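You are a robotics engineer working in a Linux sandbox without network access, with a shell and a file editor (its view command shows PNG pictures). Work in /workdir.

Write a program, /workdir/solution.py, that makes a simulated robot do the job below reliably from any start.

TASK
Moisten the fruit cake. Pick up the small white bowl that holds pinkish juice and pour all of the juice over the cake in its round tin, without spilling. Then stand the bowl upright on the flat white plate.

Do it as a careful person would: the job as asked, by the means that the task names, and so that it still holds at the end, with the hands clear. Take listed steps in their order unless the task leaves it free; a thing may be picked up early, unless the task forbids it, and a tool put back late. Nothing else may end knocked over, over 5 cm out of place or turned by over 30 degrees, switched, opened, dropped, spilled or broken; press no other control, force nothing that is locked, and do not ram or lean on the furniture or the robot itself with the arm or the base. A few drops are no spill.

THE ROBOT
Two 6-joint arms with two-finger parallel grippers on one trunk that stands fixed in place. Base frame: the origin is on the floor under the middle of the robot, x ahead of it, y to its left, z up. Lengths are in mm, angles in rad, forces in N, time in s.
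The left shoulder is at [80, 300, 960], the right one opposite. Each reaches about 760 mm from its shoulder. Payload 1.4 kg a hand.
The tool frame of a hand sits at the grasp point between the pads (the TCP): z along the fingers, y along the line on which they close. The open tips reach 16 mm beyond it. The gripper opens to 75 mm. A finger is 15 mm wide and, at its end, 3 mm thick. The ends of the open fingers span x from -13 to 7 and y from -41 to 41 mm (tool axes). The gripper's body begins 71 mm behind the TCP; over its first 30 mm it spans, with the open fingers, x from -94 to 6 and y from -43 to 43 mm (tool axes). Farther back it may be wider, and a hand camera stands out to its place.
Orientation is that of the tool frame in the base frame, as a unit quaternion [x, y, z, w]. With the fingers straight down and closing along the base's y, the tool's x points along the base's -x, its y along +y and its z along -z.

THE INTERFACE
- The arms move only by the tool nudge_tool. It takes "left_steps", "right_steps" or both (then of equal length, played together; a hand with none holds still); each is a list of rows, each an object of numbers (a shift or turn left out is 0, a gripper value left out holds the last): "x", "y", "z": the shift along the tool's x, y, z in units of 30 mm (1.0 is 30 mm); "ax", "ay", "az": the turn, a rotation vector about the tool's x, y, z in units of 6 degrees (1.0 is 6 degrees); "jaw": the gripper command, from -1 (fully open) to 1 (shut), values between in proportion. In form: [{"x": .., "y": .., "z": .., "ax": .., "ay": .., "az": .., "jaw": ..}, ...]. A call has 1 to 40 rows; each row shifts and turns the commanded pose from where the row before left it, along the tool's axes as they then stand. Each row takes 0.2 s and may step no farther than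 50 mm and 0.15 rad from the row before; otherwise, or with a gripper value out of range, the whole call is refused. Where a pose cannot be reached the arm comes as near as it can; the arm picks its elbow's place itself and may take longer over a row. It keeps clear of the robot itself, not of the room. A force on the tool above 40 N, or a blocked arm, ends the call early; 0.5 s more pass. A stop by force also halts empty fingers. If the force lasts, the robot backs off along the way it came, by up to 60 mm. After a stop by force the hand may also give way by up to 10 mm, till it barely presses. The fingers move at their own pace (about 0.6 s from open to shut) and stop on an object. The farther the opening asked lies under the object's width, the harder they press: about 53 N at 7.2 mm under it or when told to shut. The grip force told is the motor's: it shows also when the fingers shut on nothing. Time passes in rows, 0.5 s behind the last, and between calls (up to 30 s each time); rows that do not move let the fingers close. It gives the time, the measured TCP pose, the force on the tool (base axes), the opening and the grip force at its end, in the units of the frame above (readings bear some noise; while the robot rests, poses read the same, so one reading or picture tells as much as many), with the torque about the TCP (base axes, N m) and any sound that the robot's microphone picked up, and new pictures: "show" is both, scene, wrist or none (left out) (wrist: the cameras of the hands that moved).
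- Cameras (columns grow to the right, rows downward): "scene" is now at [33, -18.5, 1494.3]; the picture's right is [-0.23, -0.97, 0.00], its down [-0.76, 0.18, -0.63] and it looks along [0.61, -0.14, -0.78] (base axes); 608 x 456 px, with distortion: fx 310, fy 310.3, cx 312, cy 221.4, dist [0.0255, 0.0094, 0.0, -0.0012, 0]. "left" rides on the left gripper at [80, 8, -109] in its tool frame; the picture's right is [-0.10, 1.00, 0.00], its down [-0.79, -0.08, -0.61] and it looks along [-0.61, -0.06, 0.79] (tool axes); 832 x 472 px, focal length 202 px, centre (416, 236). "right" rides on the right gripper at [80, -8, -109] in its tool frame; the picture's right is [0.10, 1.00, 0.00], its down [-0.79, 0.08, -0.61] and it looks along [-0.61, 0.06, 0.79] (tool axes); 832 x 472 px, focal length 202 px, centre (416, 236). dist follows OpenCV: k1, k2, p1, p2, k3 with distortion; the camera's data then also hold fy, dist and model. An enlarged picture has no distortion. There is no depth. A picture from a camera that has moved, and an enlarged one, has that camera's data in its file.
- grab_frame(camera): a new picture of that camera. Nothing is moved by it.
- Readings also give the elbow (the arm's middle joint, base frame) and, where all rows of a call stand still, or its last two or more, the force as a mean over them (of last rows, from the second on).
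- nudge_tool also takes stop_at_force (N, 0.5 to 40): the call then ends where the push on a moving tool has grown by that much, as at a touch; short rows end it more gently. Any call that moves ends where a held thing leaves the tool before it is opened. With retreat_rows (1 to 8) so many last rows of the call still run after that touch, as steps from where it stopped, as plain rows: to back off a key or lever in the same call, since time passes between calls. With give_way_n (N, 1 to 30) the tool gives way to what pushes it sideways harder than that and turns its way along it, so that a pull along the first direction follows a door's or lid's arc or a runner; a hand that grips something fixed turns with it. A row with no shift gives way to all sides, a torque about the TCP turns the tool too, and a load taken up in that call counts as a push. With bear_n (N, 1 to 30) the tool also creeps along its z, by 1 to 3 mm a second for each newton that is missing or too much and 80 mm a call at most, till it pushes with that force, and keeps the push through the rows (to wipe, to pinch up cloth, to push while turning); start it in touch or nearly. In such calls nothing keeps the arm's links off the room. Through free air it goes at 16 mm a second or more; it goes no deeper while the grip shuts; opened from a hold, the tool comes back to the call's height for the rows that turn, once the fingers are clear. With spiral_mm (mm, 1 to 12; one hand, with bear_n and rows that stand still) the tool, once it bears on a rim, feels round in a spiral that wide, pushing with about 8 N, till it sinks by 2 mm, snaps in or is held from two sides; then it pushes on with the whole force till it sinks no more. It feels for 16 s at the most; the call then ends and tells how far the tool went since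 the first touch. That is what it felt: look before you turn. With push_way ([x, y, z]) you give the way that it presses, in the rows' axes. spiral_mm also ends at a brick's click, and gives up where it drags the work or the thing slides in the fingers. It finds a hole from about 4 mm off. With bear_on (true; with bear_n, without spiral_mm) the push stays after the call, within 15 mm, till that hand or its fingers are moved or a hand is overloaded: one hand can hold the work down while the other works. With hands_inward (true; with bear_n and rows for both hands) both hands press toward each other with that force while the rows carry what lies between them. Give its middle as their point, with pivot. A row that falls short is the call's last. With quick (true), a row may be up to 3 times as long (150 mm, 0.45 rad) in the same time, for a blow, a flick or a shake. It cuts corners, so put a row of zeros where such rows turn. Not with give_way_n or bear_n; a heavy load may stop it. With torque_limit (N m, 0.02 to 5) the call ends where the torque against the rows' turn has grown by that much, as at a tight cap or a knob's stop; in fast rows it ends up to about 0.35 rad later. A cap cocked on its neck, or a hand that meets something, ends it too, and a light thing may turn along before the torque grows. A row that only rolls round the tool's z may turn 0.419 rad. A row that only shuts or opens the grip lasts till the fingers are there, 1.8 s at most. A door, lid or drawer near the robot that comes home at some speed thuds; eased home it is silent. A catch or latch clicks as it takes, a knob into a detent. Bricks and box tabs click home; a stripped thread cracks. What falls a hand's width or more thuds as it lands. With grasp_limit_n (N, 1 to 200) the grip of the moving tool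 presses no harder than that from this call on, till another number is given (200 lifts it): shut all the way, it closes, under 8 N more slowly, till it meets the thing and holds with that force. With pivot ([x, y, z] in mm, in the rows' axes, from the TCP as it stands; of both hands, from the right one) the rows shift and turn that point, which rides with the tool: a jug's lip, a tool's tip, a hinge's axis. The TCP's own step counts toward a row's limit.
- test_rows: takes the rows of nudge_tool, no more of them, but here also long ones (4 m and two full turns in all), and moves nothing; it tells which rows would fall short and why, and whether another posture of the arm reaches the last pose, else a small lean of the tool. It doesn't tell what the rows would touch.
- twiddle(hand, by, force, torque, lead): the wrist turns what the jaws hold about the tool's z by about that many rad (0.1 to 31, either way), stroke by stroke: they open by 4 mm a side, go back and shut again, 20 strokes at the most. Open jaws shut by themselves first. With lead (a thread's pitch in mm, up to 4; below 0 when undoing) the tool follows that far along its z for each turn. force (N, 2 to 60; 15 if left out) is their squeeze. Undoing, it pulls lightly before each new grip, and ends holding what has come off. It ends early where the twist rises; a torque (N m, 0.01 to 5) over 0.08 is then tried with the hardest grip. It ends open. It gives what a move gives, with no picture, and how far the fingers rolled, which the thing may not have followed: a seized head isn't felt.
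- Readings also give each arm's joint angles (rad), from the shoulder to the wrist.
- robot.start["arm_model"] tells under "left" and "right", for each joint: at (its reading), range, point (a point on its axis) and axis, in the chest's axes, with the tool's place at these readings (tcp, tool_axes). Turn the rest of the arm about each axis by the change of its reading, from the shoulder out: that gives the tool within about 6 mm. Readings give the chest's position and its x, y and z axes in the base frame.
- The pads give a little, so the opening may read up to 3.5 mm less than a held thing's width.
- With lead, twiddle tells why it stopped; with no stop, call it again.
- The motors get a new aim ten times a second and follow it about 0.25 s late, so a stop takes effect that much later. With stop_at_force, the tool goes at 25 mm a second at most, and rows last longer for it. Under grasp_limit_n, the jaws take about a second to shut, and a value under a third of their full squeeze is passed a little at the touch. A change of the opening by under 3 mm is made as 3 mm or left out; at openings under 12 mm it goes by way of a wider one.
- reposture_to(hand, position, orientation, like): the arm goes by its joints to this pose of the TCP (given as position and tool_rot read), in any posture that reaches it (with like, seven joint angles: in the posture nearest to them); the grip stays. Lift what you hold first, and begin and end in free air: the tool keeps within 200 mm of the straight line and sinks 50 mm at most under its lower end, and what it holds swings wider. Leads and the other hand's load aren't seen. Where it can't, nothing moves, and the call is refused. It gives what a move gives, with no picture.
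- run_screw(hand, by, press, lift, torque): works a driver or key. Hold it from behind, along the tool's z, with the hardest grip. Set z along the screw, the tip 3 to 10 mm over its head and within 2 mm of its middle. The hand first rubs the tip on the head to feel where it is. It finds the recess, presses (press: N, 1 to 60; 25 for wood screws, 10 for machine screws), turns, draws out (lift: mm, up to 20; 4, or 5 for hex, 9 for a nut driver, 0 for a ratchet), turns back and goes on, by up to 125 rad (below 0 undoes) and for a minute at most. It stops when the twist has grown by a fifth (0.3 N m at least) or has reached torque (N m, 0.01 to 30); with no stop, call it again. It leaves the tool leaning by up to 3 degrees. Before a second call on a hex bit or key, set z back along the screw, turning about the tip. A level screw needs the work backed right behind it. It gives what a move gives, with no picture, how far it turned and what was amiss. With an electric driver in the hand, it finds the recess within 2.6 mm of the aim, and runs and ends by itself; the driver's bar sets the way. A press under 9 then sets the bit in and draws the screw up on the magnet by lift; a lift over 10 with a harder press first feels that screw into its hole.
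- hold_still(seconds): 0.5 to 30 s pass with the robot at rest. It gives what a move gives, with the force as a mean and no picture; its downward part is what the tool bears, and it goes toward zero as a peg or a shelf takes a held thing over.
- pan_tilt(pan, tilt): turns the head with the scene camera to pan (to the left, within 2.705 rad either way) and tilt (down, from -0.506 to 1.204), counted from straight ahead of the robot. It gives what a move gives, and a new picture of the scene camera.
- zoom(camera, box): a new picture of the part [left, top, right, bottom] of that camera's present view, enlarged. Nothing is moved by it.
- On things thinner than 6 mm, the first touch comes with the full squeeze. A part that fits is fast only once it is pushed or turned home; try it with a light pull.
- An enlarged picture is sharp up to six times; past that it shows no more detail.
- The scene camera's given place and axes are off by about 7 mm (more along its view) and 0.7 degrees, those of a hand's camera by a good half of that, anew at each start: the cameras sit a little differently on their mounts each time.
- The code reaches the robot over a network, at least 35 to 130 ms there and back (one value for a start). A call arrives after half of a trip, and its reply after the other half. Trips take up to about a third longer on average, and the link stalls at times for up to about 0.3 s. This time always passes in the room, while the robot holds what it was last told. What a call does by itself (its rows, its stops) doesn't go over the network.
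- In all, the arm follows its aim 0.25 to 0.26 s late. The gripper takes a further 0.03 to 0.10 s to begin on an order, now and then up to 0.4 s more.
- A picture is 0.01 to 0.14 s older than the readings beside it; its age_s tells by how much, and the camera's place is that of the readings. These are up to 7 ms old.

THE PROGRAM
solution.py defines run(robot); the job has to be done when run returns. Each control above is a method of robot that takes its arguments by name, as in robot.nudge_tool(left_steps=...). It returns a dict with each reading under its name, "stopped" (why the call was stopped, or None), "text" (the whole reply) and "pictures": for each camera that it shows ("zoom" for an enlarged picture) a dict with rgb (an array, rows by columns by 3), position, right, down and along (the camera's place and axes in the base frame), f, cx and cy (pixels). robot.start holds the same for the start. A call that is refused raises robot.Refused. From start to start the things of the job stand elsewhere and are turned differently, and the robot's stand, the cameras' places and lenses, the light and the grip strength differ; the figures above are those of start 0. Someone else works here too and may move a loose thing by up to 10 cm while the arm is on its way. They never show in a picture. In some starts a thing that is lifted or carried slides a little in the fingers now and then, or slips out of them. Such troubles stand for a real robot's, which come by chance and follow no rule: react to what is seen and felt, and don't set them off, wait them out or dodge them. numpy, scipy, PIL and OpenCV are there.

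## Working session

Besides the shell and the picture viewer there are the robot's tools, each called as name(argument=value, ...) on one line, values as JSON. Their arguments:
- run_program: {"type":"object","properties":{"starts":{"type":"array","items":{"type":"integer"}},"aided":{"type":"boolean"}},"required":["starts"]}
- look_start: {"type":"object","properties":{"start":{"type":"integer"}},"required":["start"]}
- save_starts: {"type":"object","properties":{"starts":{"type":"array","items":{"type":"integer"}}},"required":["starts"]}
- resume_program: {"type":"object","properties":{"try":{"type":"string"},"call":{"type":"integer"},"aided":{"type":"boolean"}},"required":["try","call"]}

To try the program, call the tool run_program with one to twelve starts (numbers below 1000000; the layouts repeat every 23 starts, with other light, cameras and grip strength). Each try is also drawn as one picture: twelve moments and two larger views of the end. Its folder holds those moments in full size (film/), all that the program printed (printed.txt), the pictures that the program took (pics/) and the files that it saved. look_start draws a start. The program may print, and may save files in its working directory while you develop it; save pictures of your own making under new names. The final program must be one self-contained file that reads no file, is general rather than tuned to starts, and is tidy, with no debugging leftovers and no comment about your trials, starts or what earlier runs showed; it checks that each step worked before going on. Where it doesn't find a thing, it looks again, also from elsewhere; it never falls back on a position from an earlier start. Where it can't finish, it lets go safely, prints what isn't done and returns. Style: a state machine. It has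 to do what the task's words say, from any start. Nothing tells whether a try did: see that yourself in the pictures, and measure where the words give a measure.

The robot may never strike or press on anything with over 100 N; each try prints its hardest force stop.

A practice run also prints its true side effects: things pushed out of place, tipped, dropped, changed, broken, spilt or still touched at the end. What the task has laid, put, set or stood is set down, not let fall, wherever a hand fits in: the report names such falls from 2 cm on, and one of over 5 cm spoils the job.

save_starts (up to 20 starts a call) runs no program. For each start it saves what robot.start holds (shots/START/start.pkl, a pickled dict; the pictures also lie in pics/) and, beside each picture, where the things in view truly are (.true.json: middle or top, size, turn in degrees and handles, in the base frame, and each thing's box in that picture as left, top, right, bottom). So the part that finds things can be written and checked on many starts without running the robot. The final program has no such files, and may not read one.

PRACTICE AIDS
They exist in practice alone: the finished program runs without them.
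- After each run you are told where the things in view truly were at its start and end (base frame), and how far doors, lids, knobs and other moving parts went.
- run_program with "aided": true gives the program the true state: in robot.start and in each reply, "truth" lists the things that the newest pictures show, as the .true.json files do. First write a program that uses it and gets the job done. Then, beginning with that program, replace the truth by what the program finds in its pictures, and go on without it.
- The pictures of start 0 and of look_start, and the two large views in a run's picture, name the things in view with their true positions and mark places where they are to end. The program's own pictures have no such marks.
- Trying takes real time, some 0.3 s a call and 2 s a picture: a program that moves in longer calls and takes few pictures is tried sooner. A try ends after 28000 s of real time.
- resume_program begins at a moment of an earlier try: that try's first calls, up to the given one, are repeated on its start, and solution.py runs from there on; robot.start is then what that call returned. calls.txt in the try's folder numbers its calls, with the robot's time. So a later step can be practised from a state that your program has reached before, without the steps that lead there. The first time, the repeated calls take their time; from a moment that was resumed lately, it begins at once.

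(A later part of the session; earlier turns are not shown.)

```bash
cd /workdir && sed -n 1,520p solution.py
```

```text
"""Pour the juice of the small bowl over the fruit cake, then stand the bowl on the plate.

The bowl is wider than the jaws, so it is pinched by its wall. A planner picks the hand, the
grip and the turn of the bowl from the arms' kinematics. Where no single grip serves from the
bowl over the cake to the plate, the bowl is stood on a bare spot of the counter and taken anew.
The head's camera finds the things; the hand's camera finds each again before it is acted on.
Lengths are in mm, angles in rad, poses are 4 x 4 matrices in the base frame.
"""
from collections import Counter
from contextlib import closing
from copy import copy
from dataclasses import dataclass, replace
from itertools import product

import cv2
import numpy as np
from numpy.linalg import inv, norm
from scipy.optimize import least_squares
from scipy.spatial import cKDTree
from scipy.spatial.transform import Rotation

rad = np.radians
UP = np.array([0.0, 0.0, 1.0])
LEVEL = np.array([1.0, 1.0, 0.0])

# The things. A bowl's frame sits in the middle of its rim, with the grip on its +x side.
COUNTER = 900.0
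BOWL_RADIUS, BOWL_HEIGHT, BOWL_WALL, BOWL_FLARE = 52.0, 47.5, 3.2, rad(24)
BOWL_OUTLINE = ((53.0, 1.2), (53.4, -1.0), (51.4, -7.0), (49.0, -14.0), (46.0, -21.0),
                (42.0, -28.0), (37.0, -34.0), (31.0, -39.5), (22.0, -47.5))
TIN_RADIUS, TIN_TOP = 121.0, COUNTER + 75.0
CAKE_RADIUS, CAKE_TOP = 111.0, COUNTER + 48.0
PLATE_RADIUS, PLATE_TOP = 99.5, COUNTER + 20.0
WELL_RADIUS, WELL_TOP = 58.0, COUNTER + 6.0

# The arms. Joint angles are counted alike for both arms, as for the right one.
SHOULDER = np.array([60.0, 300.0, 960.0])
SHOULDER_OFFSET, UPPER_ARM, FOREARM, FOREARM_BEND, WRIST = 20.0, 264.0, 252.24, 0.2402, 74.0
WRIST_TO_TCP = np.array([44.0, 0.0, 166.3])
JOINT_LOW = np.array([-2.5, -1.535, 0.035, -1.535, -1.535, -2.059])
JOINT_HIGH = np.array([2.5, 2.059, 3.054, 1.535, 1.535, 2.059])
FULL_OPENING = 75.0
FINGER_TIP = np.array([6.0, 0.0, 9.5])


# ---------------------------------------------------------------- poses and kinematics

def unit(vector):
    return vector / norm(vector, axis=-1, keepdims=True)


def apart(one, other):
    """The distance of points as seen from above."""
    return norm((one - other)[..., :2], axis=-1)


def turn(axis, angle):
    """Rotation matrices about an axis, for an angle or an array of angles."""
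    vectors = np.asarray(angle, float)[..., None] * np.asarray(axis, float)
    matrices = Rotation.from_rotvec(vectors.reshape(-1, 3)).as_matrix()
    return matrices.reshape(vectors.shape[:-1] + (3, 3))


def rotation_vector(poses):
    return Rotation.from_matrix(poses[..., :3, :3]).as_rotvec()


def pose(position, rotation=np.eye(3)):
    position, rotation = np.asarray(position, float), np.asarray(rotation, float)
    result = np.zeros(np.broadcast_shapes(position.shape[:-1], rotation.shape[:-2]) + (4, 4))
    result[..., :3, :3], result[..., :3, 3], result[..., 3, 3] = rotation, position, 1.0
    return result


def shifted(poses, shift):
    return pose(poses[..., :3, 3] + shift, poses[..., :3, :3])


def carried(poses, points):
    """Points (n, 3) that ride on the poses, in the poses' parent frame."""
    return points @ np.swapaxes(poses[..., :3, :3], -1, -2) + poses[..., None, :3, 3]


def righting(normal):
    """The smallest rotation that turns a direction upright."""
    axis = np.cross(normal, UP)
    size = norm(axis)
    return turn(axis / size, np.arctan2(size, normal[2])) if size > 1e-9 else np.eye(3)


def tilt_of(normal):
    return np.arccos(np.clip(normal[2], -1.0, 1.0))


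def circle(radius, count):
    angles = np.arange(count) * 2 * np.pi / count
    return radius * np.c_[np.cos(angles), np.sin(angles), np.zeros(count)]


def disc(radius, step):
    """A level grid of points within a radius of the origin."""
    ticks = np.arange(-(radius // step), radius // step + 1) * step
    points = np.stack(np.meshgrid(ticks, ticks, [0.0]), -1).reshape(-1, 3)
    return points[norm(points, axis=1) <= radius]


def interpolate(marks, known_marks, rows):
    return np.stack([np.interp(marks, known_marks, column) for column in rows.T], -1)


def joints_for(origin, tools):
    """Joint angles of the arm at `origin` for tool poses, and how much farther it could reach."""
    wrist = tools[..., :3, 3] - tools[..., :3, :3] @ WRIST_TO_TCP - origin
    swing = np.arctan2(wrist[..., 1], wrist[..., 0])
    cos, sin = np.cos(swing), np.sin(swing)

    def in_arm_plane(v):
        return cos * v[..., 0] + sin * v[..., 1], cos * v[..., 1] - sin * v[..., 0], v[..., 2]

    zx, zy, zz = in_arm_plane(tools[..., :3, 2])
    yx, yy, yz = in_arm_plane(tools[..., :3, 1])
    aside, pitch = np.arcsin(np.clip(zy, -1, 1)), np.arctan2(-zz, zx)
    ahead = np.hypot(wrist[..., 0], wrist[..., 1]) - SHOULDER_OFFSET - WRIST * np.cos(pitch)
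    above = wrist[..., 2] + WRIST * np.sin(pitch)
    span = np.hypot(ahead, above)
    bend = np.arccos(np.clip((span**2 - UPPER_ARM**2 - FOREARM**2) / (2 * UPPER_ARM * FOREARM),
                             -1, 1))
    shoulder = np.arctan2(ahead, above) - np.arctan2(FOREARM * np.sin(bend),
                                                     UPPER_ARM + FOREARM * np.cos(bend))
    elbow = bend + FOREARM_BEND
    flex = pitch - shoulder - elbow + np.pi / 2
    roll = np.arctan2(yx * np.sin(pitch) + yz * np.cos(pitch),
                      (yz * np.sin(pitch) - yx * np.cos(pitch)) * zy + yy * np.cos(aside))
    return np.stack([swing, shoulder, elbow, flex, aside, roll], -1), UPPER_ARM + FOREARM - span


def arm_points(origin, joints):
    """The places of the elbow and of the first wrist joint."""
    swing, shoulder, elbow = np.moveaxis(joints[..., :3], -1, 0)
    ahead = np.stack([np.cos(swing), np.sin(swing), np.zeros_like(swing)], -1)

    def link(length, angle):
        return length * (np.sin(angle)[..., None] * ahead + np.cos(angle)[..., None] * UP)

    middle = origin + SHOULDER_OFFSET * ahead + link(UPPER_ARM, shoulder)
    return middle, middle + link(FOREARM, shoulder + elbow - FOREARM_BEND)


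def tool_for(origin, joints):
    """Tool poses for joint angles."""
    swing, shoulder, elbow, flex, aside, roll = np.moveaxis(joints, -1, 0)
    wrist = turn(UP, swing) @ turn([0, 1, 0], shoulder + elbow + flex - np.pi / 2)
    rotation = wrist @ turn(UP, aside) @ turn([1, 0, 0], roll) @ turn([0, 1, 0], np.pi / 2)
    return pose(arm_points(origin, joints)[1] + WRIST * wrist[..., 0] + rotation @ WRIST_TO_TCP,
                rotation)


# ---------------------------------------------------------------- seeing

MOST_TILT = rad(61)
NEAREST, FARTHEST, WIDEST = 260.0, 880.0, 560.0  # the part of the counter that is searched
BOWL_POINTS = np.concatenate([circle(radius, 48) + z * UP for radius, z in BOWL_OUTLINE])


@dataclass
class Rim:
    """A bright, rounded rim. The edge that shows best lies `bead` outside of its middle line."""
    radius: float
    bead: float


BOWL_RIM, PLATE_RIM = Rim(BOWL_RADIUS, 1.6), Rim(PLATE_RADIUS - 1.6, 1.6)
TIN_RIM = Rim(TIN_RADIUS - 3.5, -2.3)


@dataclass
class Ring:
    """A rim as it is seen, with the share of it that edges bear out."""
    middle: np.ndarray
    normal: np.ndarray
    support: float


class View:
    """A white-balanced picture with its camera, whose told pose is moved by `correction`."""

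    def __init__(self, picture, camera, correction):
        rgb = np.asarray(picture["rgb"], np.float32)
        darkest, brightest = rgb.min(-1), rgb.max(-1)
        neutral = (darkest > 0.68 * brightest) & (darkest > 30) & (brightest < 250)
        cast = np.ones(3, np.float32)
        if neutral.mean() > 0.05:
            cast = np.median(rgb[neutral] / rgb[neutral].mean(-1, keepdims=True), axis=0)
        self.camera, self.correction = camera, correction
        self.rgb = rgb / cast
        self.level = np.log(self.rgb.min(-1) + 25.0)
        self.clear = np.pad(np.ones_like(darkest[3:-3, 3:-3]), 3)
        self.size = np.array(rgb.shape[1::-1], float)
        self.position = carried(correction, np.array([picture["position"]], float))[0]
        self.axes = np.array([correction[:3, :3] @ picture[k] for k in ("right", "down", "along")])
        self.focal = np.array([picture["f"], picture.get("fy", picture["f"])], float)
        self.centre = np.array([picture["cx"], picture["cy"]], float)
        self.distortion = np.asarray(picture.get("dist", np.zeros(5)), float)

    def project(self, points):
        local = (points - self.position) @ self.axes.T
        x, y = np.moveaxis(local[..., :2] / np.maximum(local[..., 2:], 1.0), -1, 0)
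        k1, k2, p1, p2, k3 = self.distortion
        rr = np.minimum(x * x + y * y, 4.0)
        swell = 1 + rr * (k1 + rr * (k2 + rr * k3))
        bent = np.stack([x * swell + 2 * p1 * x * y + p2 * (rr + 2 * x * x),
                         y * swell + 2 * p2 * x * y + p1 * (rr + 2 * y * y)], -1)
        return bent * self.focal + self.centre

    def scale(self, points):
        """Pixels per mm at points."""
        return self.focal[0] / np.maximum((points - self.position) @ self.axes[2], 20.0)

    def ignore(self, points):
        """Leave out the part of the picture that a convex thing with these points covers."""
        hull = cv2.convexHull(np.int32(self.project(points)))
        cv2.fillConvexPoly(self.clear, hull, 0.0)
        cv2.polylines(self.clear, [hull], True, 0.0, 11)

    def ridges(self, point):
        """This view with only bright lines left, about as wide as a rim is at the point."""
        width = int(2.2 * BOWL_WALL * self.scale(point) + 3.0) | 1
        level = cv2.GaussianBlur(np.log(self.rgb.min(-1) + 25.0), (0, 0), 1.0)
        lines = cv2.morphologyEx(level, cv2.MORPH_TOPHAT,
                                 cv2.getStructuringElement(cv2.MORPH_ELLIPSE, (width, width)))
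        white = np.minimum(np.exp(level) / (whiteness(self) + 25.0), 1.0)
        view = copy(self)
        view.level = np.float32(3.0 * white**2 * lines)
        return view

    def shows(self, pixels):
        return sample(self.clear, pixels) > 0.99

    def colours(self, points):
        return sample(self.rgb, self.project(points))

    def smooth(self, blur):
        return cv2.GaussianBlur(self.level, (0, 0), blur)

    def slopes(self, blur):
        """The gradient of the picture's level, smoothed over so many pixels."""
        slopes = np.dstack(np.gradient(self.smooth(blur))[::-1])
        return slopes * self.clear[..., None] * np.float32(blur)

    def box(self, point, radius):
        """A box of the picture's shape that holds a ball round the point."""
        half = np.minimum(radius * self.scale(point) * self.size / self.size[1], self.size / 2)
        middle = np.clip(self.project(point), half, self.size - half)
        return [int(round(v)) for v in np.r_[middle - half, middle + half]]

    def at_height(self, points, height):
        """The points on the same lines of sight that lie at that height."""
        rays = points - self.position
        return self.position + rays * (height - self.position[2]) / rays[..., 2:]


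def sample(image, pixels):
    """The image's values at pixels of any shape; 0 outside."""
    count = pixels[..., 0].size
    where = np.zeros((-(-count // 1024) * 1024, 2), np.float32)
    where[:count] = np.clip(pixels.reshape(-1, 2), -1e4, 1e4)
    values = cv2.remap(image, where.reshape(-1, 1024, 2), None, cv2.INTER_LINEAR)
    values = values.reshape((-1,) + image.shape[2:])[:count]
    return values.reshape(pixels.shape[:-1] + image.shape[2:])


def outward(loop):
    """Outward unit normals of closed, convex loops of pixels."""
    along = np.roll(loop, -1, -2) - np.roll(loop, 1, -2)
    normals = along[..., ::-1] * [1, -1] / (norm(along, axis=-1, keepdims=True) + 1e-9)
    side = np.sign(((loop - loop.mean(-2, keepdims=True)) * normals).sum((-1, -2)))
    return normals * side[..., None, None]


def edge_match(slopes, loops):
    """From -1 to 1: how plainly the picture darkens outward at each pixel of the loops."""
    slope = sample(slopes, loops)
    size = norm(slope, axis=-1)
    agreement = -(slope * outward(loops)).sum(-1) / (size + 1e-6)
    return agreement**3 * size / (size + 0.03)


def ring_scores(view, middles, rim, blur, normal=UP):
    """How well a rim matches the picture at each of these middles."""
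    loops = view.project(middles[:, None] + circle(rim.radius + rim.bead, 44) @ righting(normal))
    return np.sign(rim.bead) * edge_match(view.slopes(blur), loops).mean(-1)


def peaks(points, scores, distance, count):
    """The best-scoring points that lie at least so far apart."""
    scores, found = np.array(scores), []
    while len(found) < count and scores.max() > -np.inf:
        found.append(points[np.argmax(scores)])
        scores[norm(points - found[-1], axis=1) < distance] = -np.inf
    return found


def fit_edges(view, outline, start, spread, reaches):
    """Fit parameters so that `outline(parameters)`, pixels and normals, lies on edges.

    The picture darkens along the normals. `spread` tells how far each parameter is expected
    from its start, `reaches` how far to look in each round. Gives the parameters and the share
    of the visible outline that edges bear out.
    """
    values = start = np.array(start, float)
    for reach in reaches:
        pixels, normals = outline(values)
        shown = view.shows(pixels)
        steps = np.arange(-reach, reach + 0.25, 0.5)
        slope = sample(view.slopes(max(0.9, reach / 6.0)),
                       pixels[:, None] + steps[:, None] * normals[:, None])
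        fall = np.maximum(-(slope * normals[:, None]).sum(-1), 0)
        fall = fall**3 / ((slope**2).sum(-1) + 1e-9)
        best = np.argmax(fall * (1 - 0.7 * (steps / reach) ** 2), 1)
        strength = fall[np.arange(len(best)), best] * shown
        weight = np.sqrt(strength / (strength + 0.03))
        found = pixels + steps[best, None] * normals

        def misfit(trial):
            across = ((outline(trial)[0] - found) * normals).sum(-1) / max(0.6, reach / 5.0)
            return np.r_[weight * np.sign(across) * np.sqrt(np.log1p(across**2)),
                         (trial - start) / spread]

        values = least_squares(misfit, values, x_scale=spread, max_nfev=25).x
    off = np.abs(((outline(values)[0] - found) * normals).sum(-1))
    return values, np.mean((off < 1.3) & (strength > 0.012)) / max(shown.mean(), 0.45)


def fit_ring(view, middle, rim, spread, reach, normal=UP):
    """Fit a rim near a first guess; `spread` is the guess's error in place and tilt."""
    loop = circle(rim.radius, 120) @ righting(normal)

    def tilted(values):
        return turn([values[3], values[4], 0.0], 1.0)

    def outline(values):
        points = values[:3] + loop @ tilted(values).T
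        pixels = view.project(points)
        normals = outward(pixels)
        return (pixels + normals * rim.bead * view.scale(points)[:, None],
                normals * np.sign(rim.bead))

    reaches = [reach, reach, 0.6 * reach + 1, 0.3 * reach + 2, 3.0, 2.5]
    values, support = fit_edges(view, outline, np.r_[middle, 0, 0], np.repeat(spread, [3, 2]),
                                reaches)
    return Ring(values[:3], tilted(values) @ normal, support)


def best_ring(rings):
    return max(rings, key=lambda ring: ring.support)


def seek_ring(view, middle, rim, search, rise, tilt, normal=UP):
    """Find a rim up to `search` beside and `rise` above or below where it is expected."""
    step = max(search / 20.0, 3.0)
    lifts = np.arange(-(rise // step), rise // step + 1) * step
    middles = (middle + disc(search, step)[:, None] + lifts[:, None] * UP).reshape(-1, 3)
    blur = float(np.clip(0.6 * step * view.scale(middle), 1.5, 4.0))
    guesses = [guess for look in (view, view.ridges(middle)) for guess in
               peaks(middles, ring_scores(look, middles, rim, blur, normal), 3 * step, 3)]
    return best_ring(fit_ring(view, at, rim, (15.0, tilt), 4.0 * blur, normal) for at in guesses)


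def seek_tilted_rings(view, middle, rim, search, heights):
    """The best fits, of unlike tilt, for a rim that may lie any way near a line of sight."""
    normals = turn(disc(MOST_TILT, rad(12)), 1.0) @ UP
    middles = np.concatenate([view.at_height(middle + disc(search, 6.0), z) for z in heights])
    blur = 3.5 * view.scale(middle)
    scores = np.array([ring_scores(view, middles, rim, blur, normal) for normal in normals])
    guesses = peaks(np.c_[middles[scores.argmax(1)], 100.0 * normals], scores.max(1), 30.0, 6)
    rings = [fit_ring(view, guess[:3], rim, (15.0, 0.15), 4.0 * blur, guess[3:] / 100.0)
             for guess in guesses]
    return [ring for ring in rings if ring.support > 0.7]


def still_there(view, middle, normal, rim, least):
    """Whether at least this share of a rim's visible part is borne out where it was."""
    ring = fit_ring(view, middle, rim, (5.0, 0.015), max(4.0, 5.0 * view.scale(middle)), normal)
    return ring.support > least and apart(view.at_height(ring.middle, middle[2]), middle) < 18.0


def juicy(colours, least):
    """Whether colours have the orange-pink hue of the juice and the cake, rather than red."""
    red, green, blue = np.moveaxis(colours, -1, 0)
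    return (red - green > least * (red + 15.0)) & (green - blue > 0.09 * (red - blue))


def grey(colours):
    return colours.min(-1) > 0.8 * colours.max(-1)


def whiteness(view):
    """How bright white things come out in this picture."""
    return np.percentile(view.rgb[::4, ::4].min(-1), 96)


def work_area(height, step):
    """A grid over the part of the counter that the hands can reach."""
    ahead, left = np.meshgrid(np.arange(NEAREST, FARTHEST, step), np.arange(-WIDEST, WIDEST, step))
    return np.c_[ahead.ravel(), left.ravel(), np.full(ahead.size, height)]


def find_tin(view, middles, rise, tilt):
    """The tin, near one of these middles: a bright rim round the colour of the cake."""
    blur = 2.5 * view.scale(middles.mean(0))
    cake = juicy(cv2.GaussianBlur(view.rgb, (0, 0), blur), 0.14).astype(np.float32)
    pixels = view.project(middles[:, None] + disc(CAKE_RADIUS, 12.0) - (TIN_TOP - CAKE_TOP) * UP)
    votes = ((1.3 * sample(cake, pixels) - 0.3) * view.shows(pixels)).mean(1)
    if votes.max() < 0.15:
        return None
    ring = seek_ring(view, middles[np.argmax(votes)], TIN_RIM, 60.0, rise, tilt)
    return ring if ring.support > 0.5 else None


def find_plate(view):
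    """The plate: a round, evenly white disc of its size."""
    middles = work_area(PLATE_TOP, 6.0)
    scores = ring_scores(view, middles, PLATE_RIM, 1.6)
    best = (0.0, None)
    for guess in peaks(middles, scores, 60.0, 5):
        ring = fit_ring(view, guess, PLATE_RIM, (8.0, 0.02), 4.0)
        within = view.colours(ring.middle + np.r_[circle(72.0, 36), circle(88.0, 36)])
        around = np.percentile(view.colours(ring.middle + circle(115.0, 36)).min(-1), 40)
        white = np.mean(grey(within) & (within.min(-1) > max(1.5 * around, 0.6 * whiteness(view))))
        if ring.support > 0.7 and white > 0.5 and ring.support + white > best[0]:
            best = (ring.support + white, view.at_height(ring.middle, PLATE_TOP))
    return best[1]


def white_wall(view, ring):
    """The share of a bowl's far inner wall that is as white as china."""
    wall = np.r_[circle(47.0, 36) - 7 * UP, circle(44.0, 36) - 15 * UP] @ righting(ring.normal)
    ahead = wall @ unit(ring.middle - view.position)
    colours = view.colours(ring.middle + wall[ahead > np.percentile(ahead, 45)])
    return np.mean(grey(colours) & (colours.min(-1) > 0.5 * whiteness(view)))


def bowl_guesses(view, count):
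    """Likely places of the bowl's rim: bright rings of its size, white within."""
    middles = work_area(COUNTER + BOWL_HEIGHT, 6.0)
    scores = ring_scores(view, middles, BOWL_RIM, 1.5)
    rings = [fit_ring(view, guess, BOWL_RIM, (4.0, 0.01), 3.0)
             for guess in peaks(middles, scores, 40.0, 8)]
    rings.sort(key=lambda ring: -ring.support - white_wall(view, ring))
    return [ring.middle for ring in rings[:count]]


def standing_rim(view, ring, tin, plate):
    """The middle of an upright bowl's rim, at the height that goes with what it stands on."""
    for middle, radius, top in ((tin, CAKE_RADIUS, CAKE_TOP), (plate, PLATE_RADIUS, WELL_TOP)):
        rim = view.at_height(ring.middle, top + BOWL_HEIGHT)
        if middle is not None and apart(rim, middle) < radius:
            return rim
    return view.at_height(ring.middle, COUNTER + BOWL_HEIGHT)


def juice_share(view, ring):
    """The share of the bowl's opening through which juice shows."""
    return np.mean(juicy(view.colours(ring.middle + disc(46.0, 1.5) @ righting(ring.normal)), 0.1))


def find_clutter(view, bowl, tin, plate):
    """Points of the counter that other things cover: they are coloured, unlike the stone."""
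    points = work_area(COUNTER + 5.0, 6.0)
    colours = sample(cv2.GaussianBlur(view.rgb, (0, 0), 1.0), view.project(points))
    covered = np.ptp(colours, axis=-1) > 0.25 * colours.max(-1) + 8.0
    for middle, radius in ((bowl, BOWL_RADIUS), (tin, TIN_RADIUS), (plate, PLATE_RADIUS)):
        covered &= apart(points, view.at_height(middle, COUNTER + 5.0)) > 1.15 * radius
    return points[covered]


def mount_error(view, tool, opening):
    """How the hand's camera sits off its told place (tool axes), from its dark fingertips."""
    tips = FINGER_TIP + np.array([[0, -opening / 2, 0], [0, opening / 2, 0]])
    reach = int(13.0 * view.scale(tool[:3, 3]))
    seen = []
    for column, row in np.round(view.project(carried(tool, tips))).astype(int):
        patch = view.smooth(1.0)[row - reach:row + 2 * reach, column - reach:column + reach]
        dark, bright = np.percentile(patch, 4), np.percentile(patch, 70)
        labels = cv2.connectedComponents(np.uint8(patch < (dark + 1.5 * bright) / 2.5))[1]
        rows, columns = np.nonzero(labels == np.bincount(labels[-1], minlength=2)[1:].argmax() + 1)
        if bright - dark < 0.4 or len(rows) == 0 or rows.min() == 0:
            return None
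        seen.append((column - reach + columns[rows <= rows.min() + 2].mean(),
                     row - reach + rows.min()))

    def misfit(error):
        return np.r_[(view.project(carried(tool, tips - error)) - seen).ravel()
                     / (0.6 * view.scale(tool[:3, 3])), error / 3.0]

    fit = least_squares(misfit, np.zeros(3))
    return fit.x if fit.cost < 15.0 else None


# ---------------------------------------------------------------- moving

BRISK, CAREFUL, GENTLE, CREEP = 200.0, 85.0, 50.0, 25.0  # mm/s
MM_PER_RAD = 300.0
ROW_TIME, MOST_ROWS, RAMP_ROWS = 0.2, 40, 3
SAFE_HEIGHT = TIN_TOP + 85.0
LEAST_ELBOW, STRETCHED_ELBOW = rad(29), rad(41)  # a straighter arm is hard to steer
UNUSED_REACH = (UPPER_ARM + FOREARM) * (1 - np.cos((LEAST_ELBOW - FOREARM_BEND) / 2))
MOST_BIAS, MOST_LAG = 0.09, 40.0
MOST_TWIST, MOST_RISE = rad(12), 36.0
BENDING = np.array([0.0, -0.49, 1.0, -0.51, 0.0, 0.0])  # draws a stretched arm in along its length
LIFTING_LAG = rad([1.5, 0.8, 1.8])  # of shoulder, elbow and wrist, by friction and the load
PARKED = np.array([0.9, -0.55, 2.0, 0.42, 0.0, 0.0])
OVERLOOKING = np.array([-0.35, -0.25, 1.35, 1.45, 0.0, 0.0])


class Trouble(Exception):
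    """A step did not work."""


def within_limits(angles):
```

```bash
cd /workdir && sed -n 520,960p solution.py
```

```text
def within_limits(angles):
    """The nearest joint angles that can be told."""
    lack = np.maximum(LEAST_ELBOW - angles[:, 2:3], 0.0)
    return np.clip(angles + lack * BENDING, JOINT_LOW + 0.02, JOINT_HIGH - 0.02)


class Arm:
    """An arm. The hand lies off its readings, and the soft joints trail their command."""

    def __init__(self, robot, name, side):
        self.robot, self.name, self.side = robot, name, side
        self.origin = SHOULDER * [1, side, 1]
        self.twist = np.zeros(3)  # how the hand is turned from its reading, in the arm's heading
        self.offset = np.zeros(3)  # where the hand lies from its reading, as the head sees things
        self.mount = np.zeros(3)  # how the camera sits off its told place, in the tool's axes
        self.bias = np.zeros(6)  # what the joints have to be told beyond the wanted angles
        self.note(robot.start)
        self.command = self.reading

    def note(self, reply):
        self.reading = pose(reply[f"{self.name}_position"],
                            Rotation.from_quat(reply[f"{self.name}_tool_rot"]).as_matrix())
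        self.angles = joints_for(self.origin, self.reading)[0]
        self.opening = reply[f"{self.name}_gripper_width"]

    def heading(self, poses):
        """The turn from straight ahead to where the poses lie from the shoulder."""
        return turn(UP, np.arctan2(poses[..., 1, 3] - self.origin[1],
                                   poses[..., 0, 3] - self.origin[0]))

    def corrected(self, poses, sign):
        """True poses for read ones (sign 1), or read poses for true ones (sign -1)."""
        return pose(poses[..., :3, 3] + sign * self.offset,
                    turn(self.heading(poses) @ self.twist, sign) @ poses[..., :3, :3])

    @property
    def tool(self):
        return self.corrected(self.reading, 1)

    def joints(self, tools):
        """The joint readings at which the tool truly has these poses, and the reach left."""
        angles, spare = joints_for(self.origin, self.corrected(tools, -1))
        return angles, spare - UNUSED_REACH

    def toward_shoulder(self, point):
        return unit((self.origin - point) * LEVEL)

    def send(self, commands, opening=None, **options):
        """One call of nudge_tool through these commanded poses."""
        steps = inv(np.concatenate([self.command[None], commands[:-1]])) @ commands
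        rows = [dict(zip(("x", "y", "z", "ax", "ay", "az"), row)) for row in
                np.c_[steps[:, :3, 3] / 30.0, rotation_vector(steps) / rad(6)].tolist()]
        if opening is not None:
            rows[0]["jaw"] = max(1.0 - 2.0 * opening / FULL_OPENING, -1.0)
        reply = self.robot.nudge_tool(**{f"{self.name}_steps": rows}, **options)
        self.note(reply)
        self.command = commands[-1]
        if reply["stopped"] or "out of reach" in reply["text"]:
            lagging = ("blocked" in str(reply["stopped"])
                       and norm((self.reading - self.command)[:3, 3]) < MOST_LAG)
            if not lagging:
                self.command = tool_for(self.origin, self.angles + self.bias)
            self.restate(reply[f"{self.name}_joint angles"])
            if not lagging:
                raise Trouble(reply["stopped"] or f"the {self.name} hand fell short")
        return reply

    def restate(self, posture):
        """Rows are steps from the robot's command, which a stop changes: set it anew."""
        try:
            self.note(self.robot.reposture_to(
                hand=self.name, position=self.command[:3, 3].tolist(), like=list(posture),
                orientation=Rotation.from_matrix(self.command[:3, :3]).as_quat().tolist()))
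        except self.robot.Refused:
            self.command, self.bias = self.reading, np.zeros(6)

    def follow(self, tools, speed, opening=None):
        """Pass through tool poses by the joints, easing in and out."""
        wanted = self.joints(tools.reshape(-1, 4, 4))[0]
        angles = np.vstack([joints_for(self.origin, self.command)[0],
                            within_limits(wanted + self.bias)])
        angles = interpolate(np.linspace(0, len(wanted), 25 * len(wanted) + 1),
                             np.arange(len(angles)), angles)
        poses = tool_for(self.origin, angles)
        steps = inv(poses[:-1]) @ poses[1:]
        turns = np.maximum(norm(rotation_vector(steps), axis=1),
                           abs(np.diff(angles, axis=0)).max(1))
        way = np.r_[0, np.cumsum(np.maximum(norm(steps[:, :3, 3], axis=1), MM_PER_RAD * turns))]
        rows = int(way[-1] / (speed * ROW_TIME)) + 1
        calls = -(-rows // (MOST_ROWS - RAMP_ROWS))
        middles = np.arange(-(-rows // calls) + min(rows, RAMP_ROWS)) + 0.5
        pace = np.minimum(np.minimum(middles, middles[::-1]), RAMP_ROWS)
        for call in range(calls):
            marks = (call + np.cumsum(pace) / pace.sum()) * way[-1] / calls
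            self.send(tool_for(self.origin, interpolate(marks, way, angles)), opening)

    def settle(self, tool, tolerance):
        """Make up for sag and friction at this pose. Gives how far off the tool remains."""
        wanted = within_limits(self.joints(tool[None])[0])[0]
        for _ in range(4):
            off = inv(tool_for(self.origin, wanted)) @ self.reading
            if norm(off[:3, 3]) < tolerance and norm(rotation_vector(off)) < tolerance / 150.0:
                break
            lag = wanted - self.angles
            if wanted[2] < STRETCHED_ELBOW:
                lag -= lag[2] * BENDING
            self.bias = np.clip(self.bias + 0.8 * lag, -MOST_BIAS, MOST_BIAS)
            self.follow(tool, CREEP)
        return norm((tool - self.tool)[:3, 3])

    def go(self, tools, speed, tolerance, opening=None):
        self.follow(tools, speed, opening)
        return self.settle(tools.reshape(-1, 4, 4)[-1], tolerance)

    def set_jaws(self, opening, **options):
        self.send(np.array([self.command] * 6), opening, **options)

    def take_posture(self, angles, facing=None):
        """Rise clear of the things, then take these joint angles, swung toward a point if given."""
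        angles = angles * [self.side, 1, 1, 1, 1, 1]
        if facing is not None:
            angles[0] = np.arctan2(facing[1] - self.origin[1], facing[0] - self.origin[0])
        posture = self.corrected(tool_for(self.origin, angles), 1)
        if norm((posture - self.tool)[:3, 3]) < MOST_LAG:
            return
        self.bias = np.zeros(6)
        if self.tool[2, 3] < SAFE_HEIGHT - 10.0:
            rise = np.linspace(0, SAFE_HEIGHT - self.tool[2, 3], 12)[1:, None]
            slope = UP + 0.5 * self.toward_shoulder(self.tool[:3, 3])
            self.follow(shifted(self.tool, rise * slope), CAREFUL)
        self.follow(posture, BRISK, FULL_OPENING)

    def look(self):
        picture = self.send(self.command[None], show="wrist")["pictures"][self.name]
        return View(picture, self.name, self.tool @ pose(self.mount) @ inv(self.reading))

    def gauge_camera(self):
        """Find how the camera sits on the hand, once."""
        if not self.mount.any():
            found = mount_error(self.look(), self.tool, self.opening)
            self.mount = self.mount if found is None else found

    def learn_from(self, ring, height):
        """Correct the readings by a level rim of known height. Gives its middle, or None."""
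        seen = inv(self.tool) @ pose(ring.middle, righting(ring.normal).T)
        correction = righting((self.reading @ seen)[:3, 2])
        middle = self.reading[:3, 3] + correction @ self.reading[:3, :3] @ seen[:3, 3]
        twist = rotation_vector(correction) @ self.heading(self.reading)
        if norm(twist) > MOST_TWIST or abs(height - middle[2]) > MOST_RISE:
            return None
        self.twist, self.offset[2] = twist, height - middle[2]
        return middle + self.offset


# ---------------------------------------------------------------- planning

GRIP_OPENING = 44.0
GRIP_LEANS = rad([30, 40, 46, 50, 54, 57, 60, 63, 66])
GRIP_TIPS, TIPPING_POINT = rad([0, 7, 12, 16, 20, 24]), np.array([40.0, 0.0, -30.0])
DOWN_WALL = np.array([-np.sin(BOWL_FLARE), 0.0, -np.cos(BOWL_FLARE)])
POUR_TILT = rad(100)
CARRY_HEIGHT = TIN_TOP + BOWL_HEIGHT + 34.0
YAWS = rad(np.arange(0.0, 360.0, 5.0))
BARRED = 100.0
RELAY_COST = 4.0
LANDING_SLIDE = 8.0  # the soft arm pushes the bowl outward as it sets it down
BOWL_BALLS = np.c_[BOWL_POINTS[::4], np.zeros(len(BOWL_POINTS[::4]))]


@dataclass
class Layout:
    """Where the things are: the middles of their rims, the bowl's axis, points of other things."""
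    bowl: np.ndarray
    axis: np.ndarray
    tin: np.ndarray
    plate: np.ndarray
    clutter: np.ndarray

    @property
    def bowl_on_counter(self):
        return tilt_of(self.axis) < rad(1) and abs(self.bowl[2] - COUNTER - BOWL_HEIGHT) < 1.0

    def bowls(self, yaws):
        """The bowl's pose, with the grip on the side that each yaw names."""
        return pose(self.bowl, righting(self.axis).T @ turn(UP, yaws))

    def solids(self):
        """Tin, cake, plate and counter as upright tubes (middle, inner and outer radius, top)."""
        return [(self.tin, CAKE_RADIUS, TIN_RADIUS, TIN_TOP),
                (self.tin, -np.inf, TIN_RADIUS, CAKE_TOP),
                (self.plate, PLATE_RADIUS - 15.0, PLATE_RADIUS, PLATE_TOP),
                (self.plate, -np.inf, PLATE_RADIUS, PLATE_TOP - 6.0),
                (self.plate, -np.inf, np.inf, COUNTER)]


@dataclass
class Plan:
    """How the bowl is taken, and whether it is emptied in that grip."""
    arm: Arm
    finger: int  # the side of the tool's y on which the finger inside the bowl is
    lean: float  # of the fingers, along the wall
    tip: float  # of the bowl, as the fingers shut
    yaw: float  # where on the rim the grip lies
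    cost: float
    pours: bool = False

    @property
    def grip(self):
        return wall_grip(self.lean, self.finger)

    def slid(self, share):
        """The grip once the bowl has slid this share of the way out of it, drooping as it goes."""
        return pose(self.grip[:3, 3] - share * (grip_depth(self.lean) - 2.0) * DOWN_WALL,
                    turn([0, 1, 0], share * rad(6)) @ self.grip[:3, :3])

    def tool(self, layout, heights=0.0):
        """The tool at the bowl's wall, or at heights above it on its way there."""
        grip = tipped(self.grip, self.tip)
        return layout.bowls(self.yaw) @ drawn_back(grip, heights, 0.45 * np.asarray(heights))

    def overlook(self, layout, height):
        """A tool pose from which the hand's camera sees the bowl's whole rim from above."""
        tool = replace(self, lean=rad(38)).tool(layout, height)
        return reachable_near(self.arm, drawn_back(tool, 0.0, 15.0), layout, GRIP_OPENING)


def grip_depth(lean):
    """How far down the wall the fingers go: less far where the camera would meet the counter."""
    return np.interp(lean, rad([60, 66]), [24.0, 11.5])


def wall_grip(lean, inner_finger):
    """The tool in the bowl's frame: pads flat on the wall, leaning along it, camera below."""
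    y = inner_finger * np.array([-np.cos(BOWL_FLARE), 0.0, np.sin(BOWL_FLARE)])
    z = np.cos(lean) * DOWN_WALL - np.sin(lean) * np.cross(y, DOWN_WALL)
    depth = grip_depth(lean) - FINGER_TIP[2] * np.cos(lean) - FINGER_TIP[0] * np.sin(lean)
    return pose(np.array([BOWL_RADIUS, 0.0, 0.0]) + depth * DOWN_WALL, np.c_[np.cross(y, z), y, z])


def tipped(grip, tip):
    """A flatter grip, which reaches a farther bowl and tips it on its foot as it shuts."""
    return pose(TIPPING_POINT, turn([0, 1, 0], tip)) @ shifted(grip, -TIPPING_POINT)


def hand_balls(arm, opening):
    """Balls (x, y, z, radius) in the tool's frame that stand for the hand, its camera first."""
    half = opening / 2
    balls = [(85, 9 * arm.side, -115, 14), (95, 10 * arm.side, -128, 15),
             (45, 5 * arm.side, -120, 8), (-44, 0, -115, 36), (-44, 0, -166, 42)]
    for y in (-1, 1):
        balls += [(0, y * (half + 2), 4, 2), (0, y * (half + 5), -25, 6),
                  (-2, y * (half + 12), -62, 10), (-86, y * (half + 12), -62, 10),
                  (-8, y * 38, -84, 15), (-80, y * 38, -84, 15)]
    return np.array(balls, float)


def gap(poses, balls, solids):
    """For each pose, the least distance of the balls that ride on it from the solids."""
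    points = carried(poses, balls[:, :3])
    least = np.inf
    for middle, inner, outer, top in solids:
        out = apart(points, middle)
        beside, above = np.maximum(out - outer, inner - out), points[..., 2] - top
        least = np.minimum(least, np.hypot(np.maximum(beside, 0), np.maximum(above, 0))
                           + np.minimum(np.maximum(beside, above), 0))
    return (least - balls[:, 3]).min(-1)


def clutter_distance(points, layout):
    """How far points lie, seen from above, from the nearest other thing."""
    if not len(layout.clutter):
        return np.full(points.shape[:-1], np.inf)
    return cKDTree(layout.clutter[:, :2]).query(points[..., :2])[0]


def shortfall(value, least, ample):
    """A cost that is 0 from `ample` on, 1 at `least` and over BARRED below that."""
    return np.maximum((ample - value) / (ample - least), 0) ** 2 + BARRED * (value < least)


def hand_cost(arm, tools, layout, opening=BOWL_WALL, least=5.0):
    """What speaks against tool poses: little reach or joint travel left, little room."""
    joints, spare = arm.joints(tools)
    margin = np.minimum(joints - JOINT_LOW, JOINT_HIGH - joints) - [0, 0, 0, 0, 0.25, 0]
    balls, solids = hand_balls(arm, opening), layout.solids()
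    return (3 * shortfall(spare, -1.0, 26.0) + shortfall(margin.min(-1), 0.08, 0.35)
            + 2 * shortfall(gap(tools, balls, solids[:-1]), least, least + 15.0)
            + 2 * shortfall(gap(tools, balls, solids[-1:]), least, least + 20.0))


def resting_costs(arm, tools, layout):
    """The cost of taking or leaving the bowl with each of these tool poses."""
    camera = carried(tools, hand_balls(arm, 0.0)[:1, :3])[:, 0]
    grazes = (clutter_distance(camera, layout) < 35.0) & (camera[:, 2] < COUNTER + 42.0)
    askew = arm.joints(tools)[0][:, 4]
    return hand_cost(arm, tools, layout, GRIP_OPENING) + 4.0 * grazes + 0.5 * askew**2


def pour_bowls(point, lip, yaw, swing, tilts):
    """Bowl poses that tip over the rim at the angle `lip`, which stays low above `point`."""
    lip, yaw, swing, tilts = np.broadcast_arrays(lip, yaw, swing, tilts)
    rotation = (turn(UP, yaw + swing * tilts / POUR_TILT + lip) @ turn([0, 1, 0], tilts)
                @ turn(UP, -lip))
    spout = BOWL_RADIUS * np.stack([np.cos(lip), np.sin(lip), np.zeros_like(lip)], -1)
    radii, heights = np.array(BOWL_OUTLINE).T
    lowest = (heights * np.cos(tilts[..., None]) - radii * np.sin(tilts[..., None])).min(-1)
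    position = point - (rotation @ spout[..., None])[..., 0]
    position[..., 2] = CARRY_HEIGHT - BOWL_HEIGHT - lowest
    return pose(position, rotation)


def best_pour(arm, grip, layout):
    """The cheapest way to empty the bowl over the cake: (cost, arguments of pour_bowls)."""
    lip, yaw, swing = (a.ravel() for a in np.meshgrid(
        rad([120, 150, 180, 210, 240]), YAWS[::3], rad([-60, -30, 0, 30, 60])))
    tilts = np.linspace(0, POUR_TILT, 7)
    best = (np.inf, None)
    for offset in (0.0, 16.0, 32.0):
        if (offset / 25.0) ** 2 > best[0]:
            break
        point = layout.tin + offset * arm.toward_shoulder(layout.tin)
        tools = pour_bowls(point, lip[:, None], yaw[:, None], swing[:, None], tilts) @ grip
        costs = (hand_cost(arm, tools, layout, least=20.0).max(-1)
                 + 0.3 * swing**2 + 0.5 * (lip - np.pi) ** 2 + (offset / 25.0) ** 2
                 + 0.2 * (arm.joints(tools)[0][..., 4] ** 2).max(-1))
        k = np.argmin(costs)
        if costs[k] < best[0]:
            best = (costs[k], (point, lip[k], yaw[k], swing[k]))
    return best


def best_standing(arm, grip, rim, layout):
    """The cheapest way to stand the bowl with its rim there: (cost, pose of the bowl)."""
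    bowls = pose(rim, turn(UP, YAWS))
    costs = resting_costs(arm, bowls @ grip, layout)
    return costs.min(), bowls[np.argmin(costs)]


def best_on_plate(arm, grip, layout):
    """The cheapest way to stand the bowl on the plate: (cost, pose of the bowl)."""
    rim = np.r_[layout.plate[:2], WELL_TOP + BOWL_HEIGHT]
    inward = arm.toward_shoulder(rim)
    options = [(offset / 10.0,
                *best_standing(arm, grip, rim + (LANDING_SLIDE + offset) * inward, layout))
               for offset in (0.0, 5.0, 10.0)]
    return min(((extra + cost, bowl) for extra, cost, bowl in options), key=lambda o: o[0])


def relay_spot(layout):
    """A bare spot of the counter, between the things, that both hands reach well."""
    shares = np.array([(a, b, 1 - a - b) for a in np.linspace(0, 1, 31)
                       for b in np.linspace(0, 1 - a, 31)])
    spots = shares @ np.array([layout.bowl, layout.tin, layout.plate])
    spots[:, 2] = COUNTER + BOWL_HEIGHT
    farthest = np.maximum(apart(spots, SHOULDER), apart(spots, SHOULDER * [1, -1, 1]))
    costs = (shortfall(apart(spots, layout.tin) - TIN_RADIUS - BOWL_RADIUS, 25.0, 90.0)
             + shortfall(apart(spots, layout.plate) - PLATE_RADIUS - BOWL_RADIUS, 15.0, 55.0)
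             + shortfall(clutter_distance(spots, layout) - BOWL_RADIUS, 5.0, 40.0)
             + (np.maximum(farthest - 580.0, 0) / 70.0) ** 2)
    return spots[np.argmin(costs)]


def best_plan(arms, layout, poured, former=None):
    """Choose the hand and the grip, and whether that grip also pours. None if nothing serves."""
    spot = relay_spot(layout)
    picks = []
    for arm, finger, lean in product(arms, (1, -1), GRIP_LEANS):
        grip = wall_grip(lean, finger)
        costs = np.array([resting_costs(arm, layout.bowls(YAWS) @ tipped(grip, tip), layout)
                          + 12.0 * tip for tip in GRIP_TIPS])
        tip, yaw = np.unravel_index(np.argmin(costs), costs.shape)
        cost = costs.min() + (lean - rad(46)) ** 2 + 0.3 * (grip_depth(0.0) - grip_depth(lean))
        if former:
            cost += 3.0 if arm is not former.arm else float(finger != former.finger)
        picks.append(Plan(arm, finger, lean, GRIP_TIPS[tip], YAWS[yaw], cost))
    best = None
    for pick in sorted(picks, key=lambda plan: plan.cost):
        limit = best.cost if best else BARRED
        if pick.cost >= limit:
            break
        relay = RELAY_COST + best_standing(pick.arm, pick.grip, spot, layout)[0]
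        finish = min(relay, best_on_plate(pick.arm, pick.grip, layout)[0])
        if not poured and pick.cost + finish < limit:
            finish += best_pour(pick.arm, pick.grip, layout)[0]
            pick.pours = finish < relay + 1.0
            finish = min(finish, relay + 1.0)
        pick.cost += finish
        best = pick if pick.cost < limit else best
    return best


def drawn_back(tool, up, back):
    """The tool raised and drawn back against the way that it points, once or step by step."""
    return shifted(tool, np.multiply.outer(up, UP)
                   - np.multiply.outer(back, unit(tool[:3, 2] * LEVEL)))


def reachable_near(arm, tool, layout, opening):
    """The tool pose, shifted sideways as far as the arm asks for it."""
    shifts = disc(72.0, 12.0)
    tools = shifted(tool, shifts)
    return tools[np.argmin(hand_cost(arm, tools, layout, opening) + (shifts**2).sum(1) / 40.0**2)]


def climb(arm, grip, bowl, layout):
    """Bowl poses from `bowl` up to the carrying height, drawing in where the arm or tin asks."""
    sideways = disc(9.0, 3.0)
    path = [bowl]
    while path[-1][2, 3] < CARRY_HEIGHT - 0.5:
        bowls = shifted(path[-1], sideways + UP * min(10.0, CARRY_HEIGHT - path[-1][2, 3]))
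        costs = (hand_cost(arm, bowls @ grip, layout) + 0.01 * (sideways**2).sum(1)
                 + shortfall(gap(bowls, BOWL_BALLS, layout.solids()[:1]), 4.0, 28.0))
        path.append(bowls[np.argmin(costs)])


def sweep(arm, first, last):
    """Poses from one to another, going round the shoulder."""
    ends = np.array([first, last])
    x, y, heights = (ends[:, :3, 3] - arm.origin).T
    angles = np.arctan2(y, x)
    local = turn(UP, -angles) @ ends[:, :3, :3]
    share = np.linspace(0, 1, 25)
    angle, radius, height = interpolate(share, [0, 1], np.c_[angles, np.hypot(x, y), heights]).T
    return pose(arm.origin + np.c_[radius * np.cos(angle), radius * np.sin(angle), height],
                turn(UP, angle) @ turn(rotation_vector(local[1] @ local[0].T), share) @ local[0])


def hidden_share(arm, tools, eye, points):
    """For each tool pose, the share of its points that the arm hides from an eye."""
    elbow, wrist = arm_points(arm.origin, arm.joints(tools)[0])
    links = [elbow + share * (wrist - elbow) for share in np.linspace(0, 1, 7)]
    links.append(carried(tools, np.array([[-105.0, 0.0, -166.0]]))[:, 0])
    balls = hand_balls(arm, BOWL_WALL)
    middles = np.concatenate([np.stack(links, 1), carried(tools, balls[:, :3])], 1) - eye
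    radii = np.r_[np.full(len(links), 62.0), balls[:, 3] + 14.0]
    off = norm(np.cross(middles[:, None], unit(points - eye)[:, :, None]), axis=-1)
    return (off < radii).any(-1).mean(-1)


def best_showing(arm, grip, bowl, layout, eye):
```

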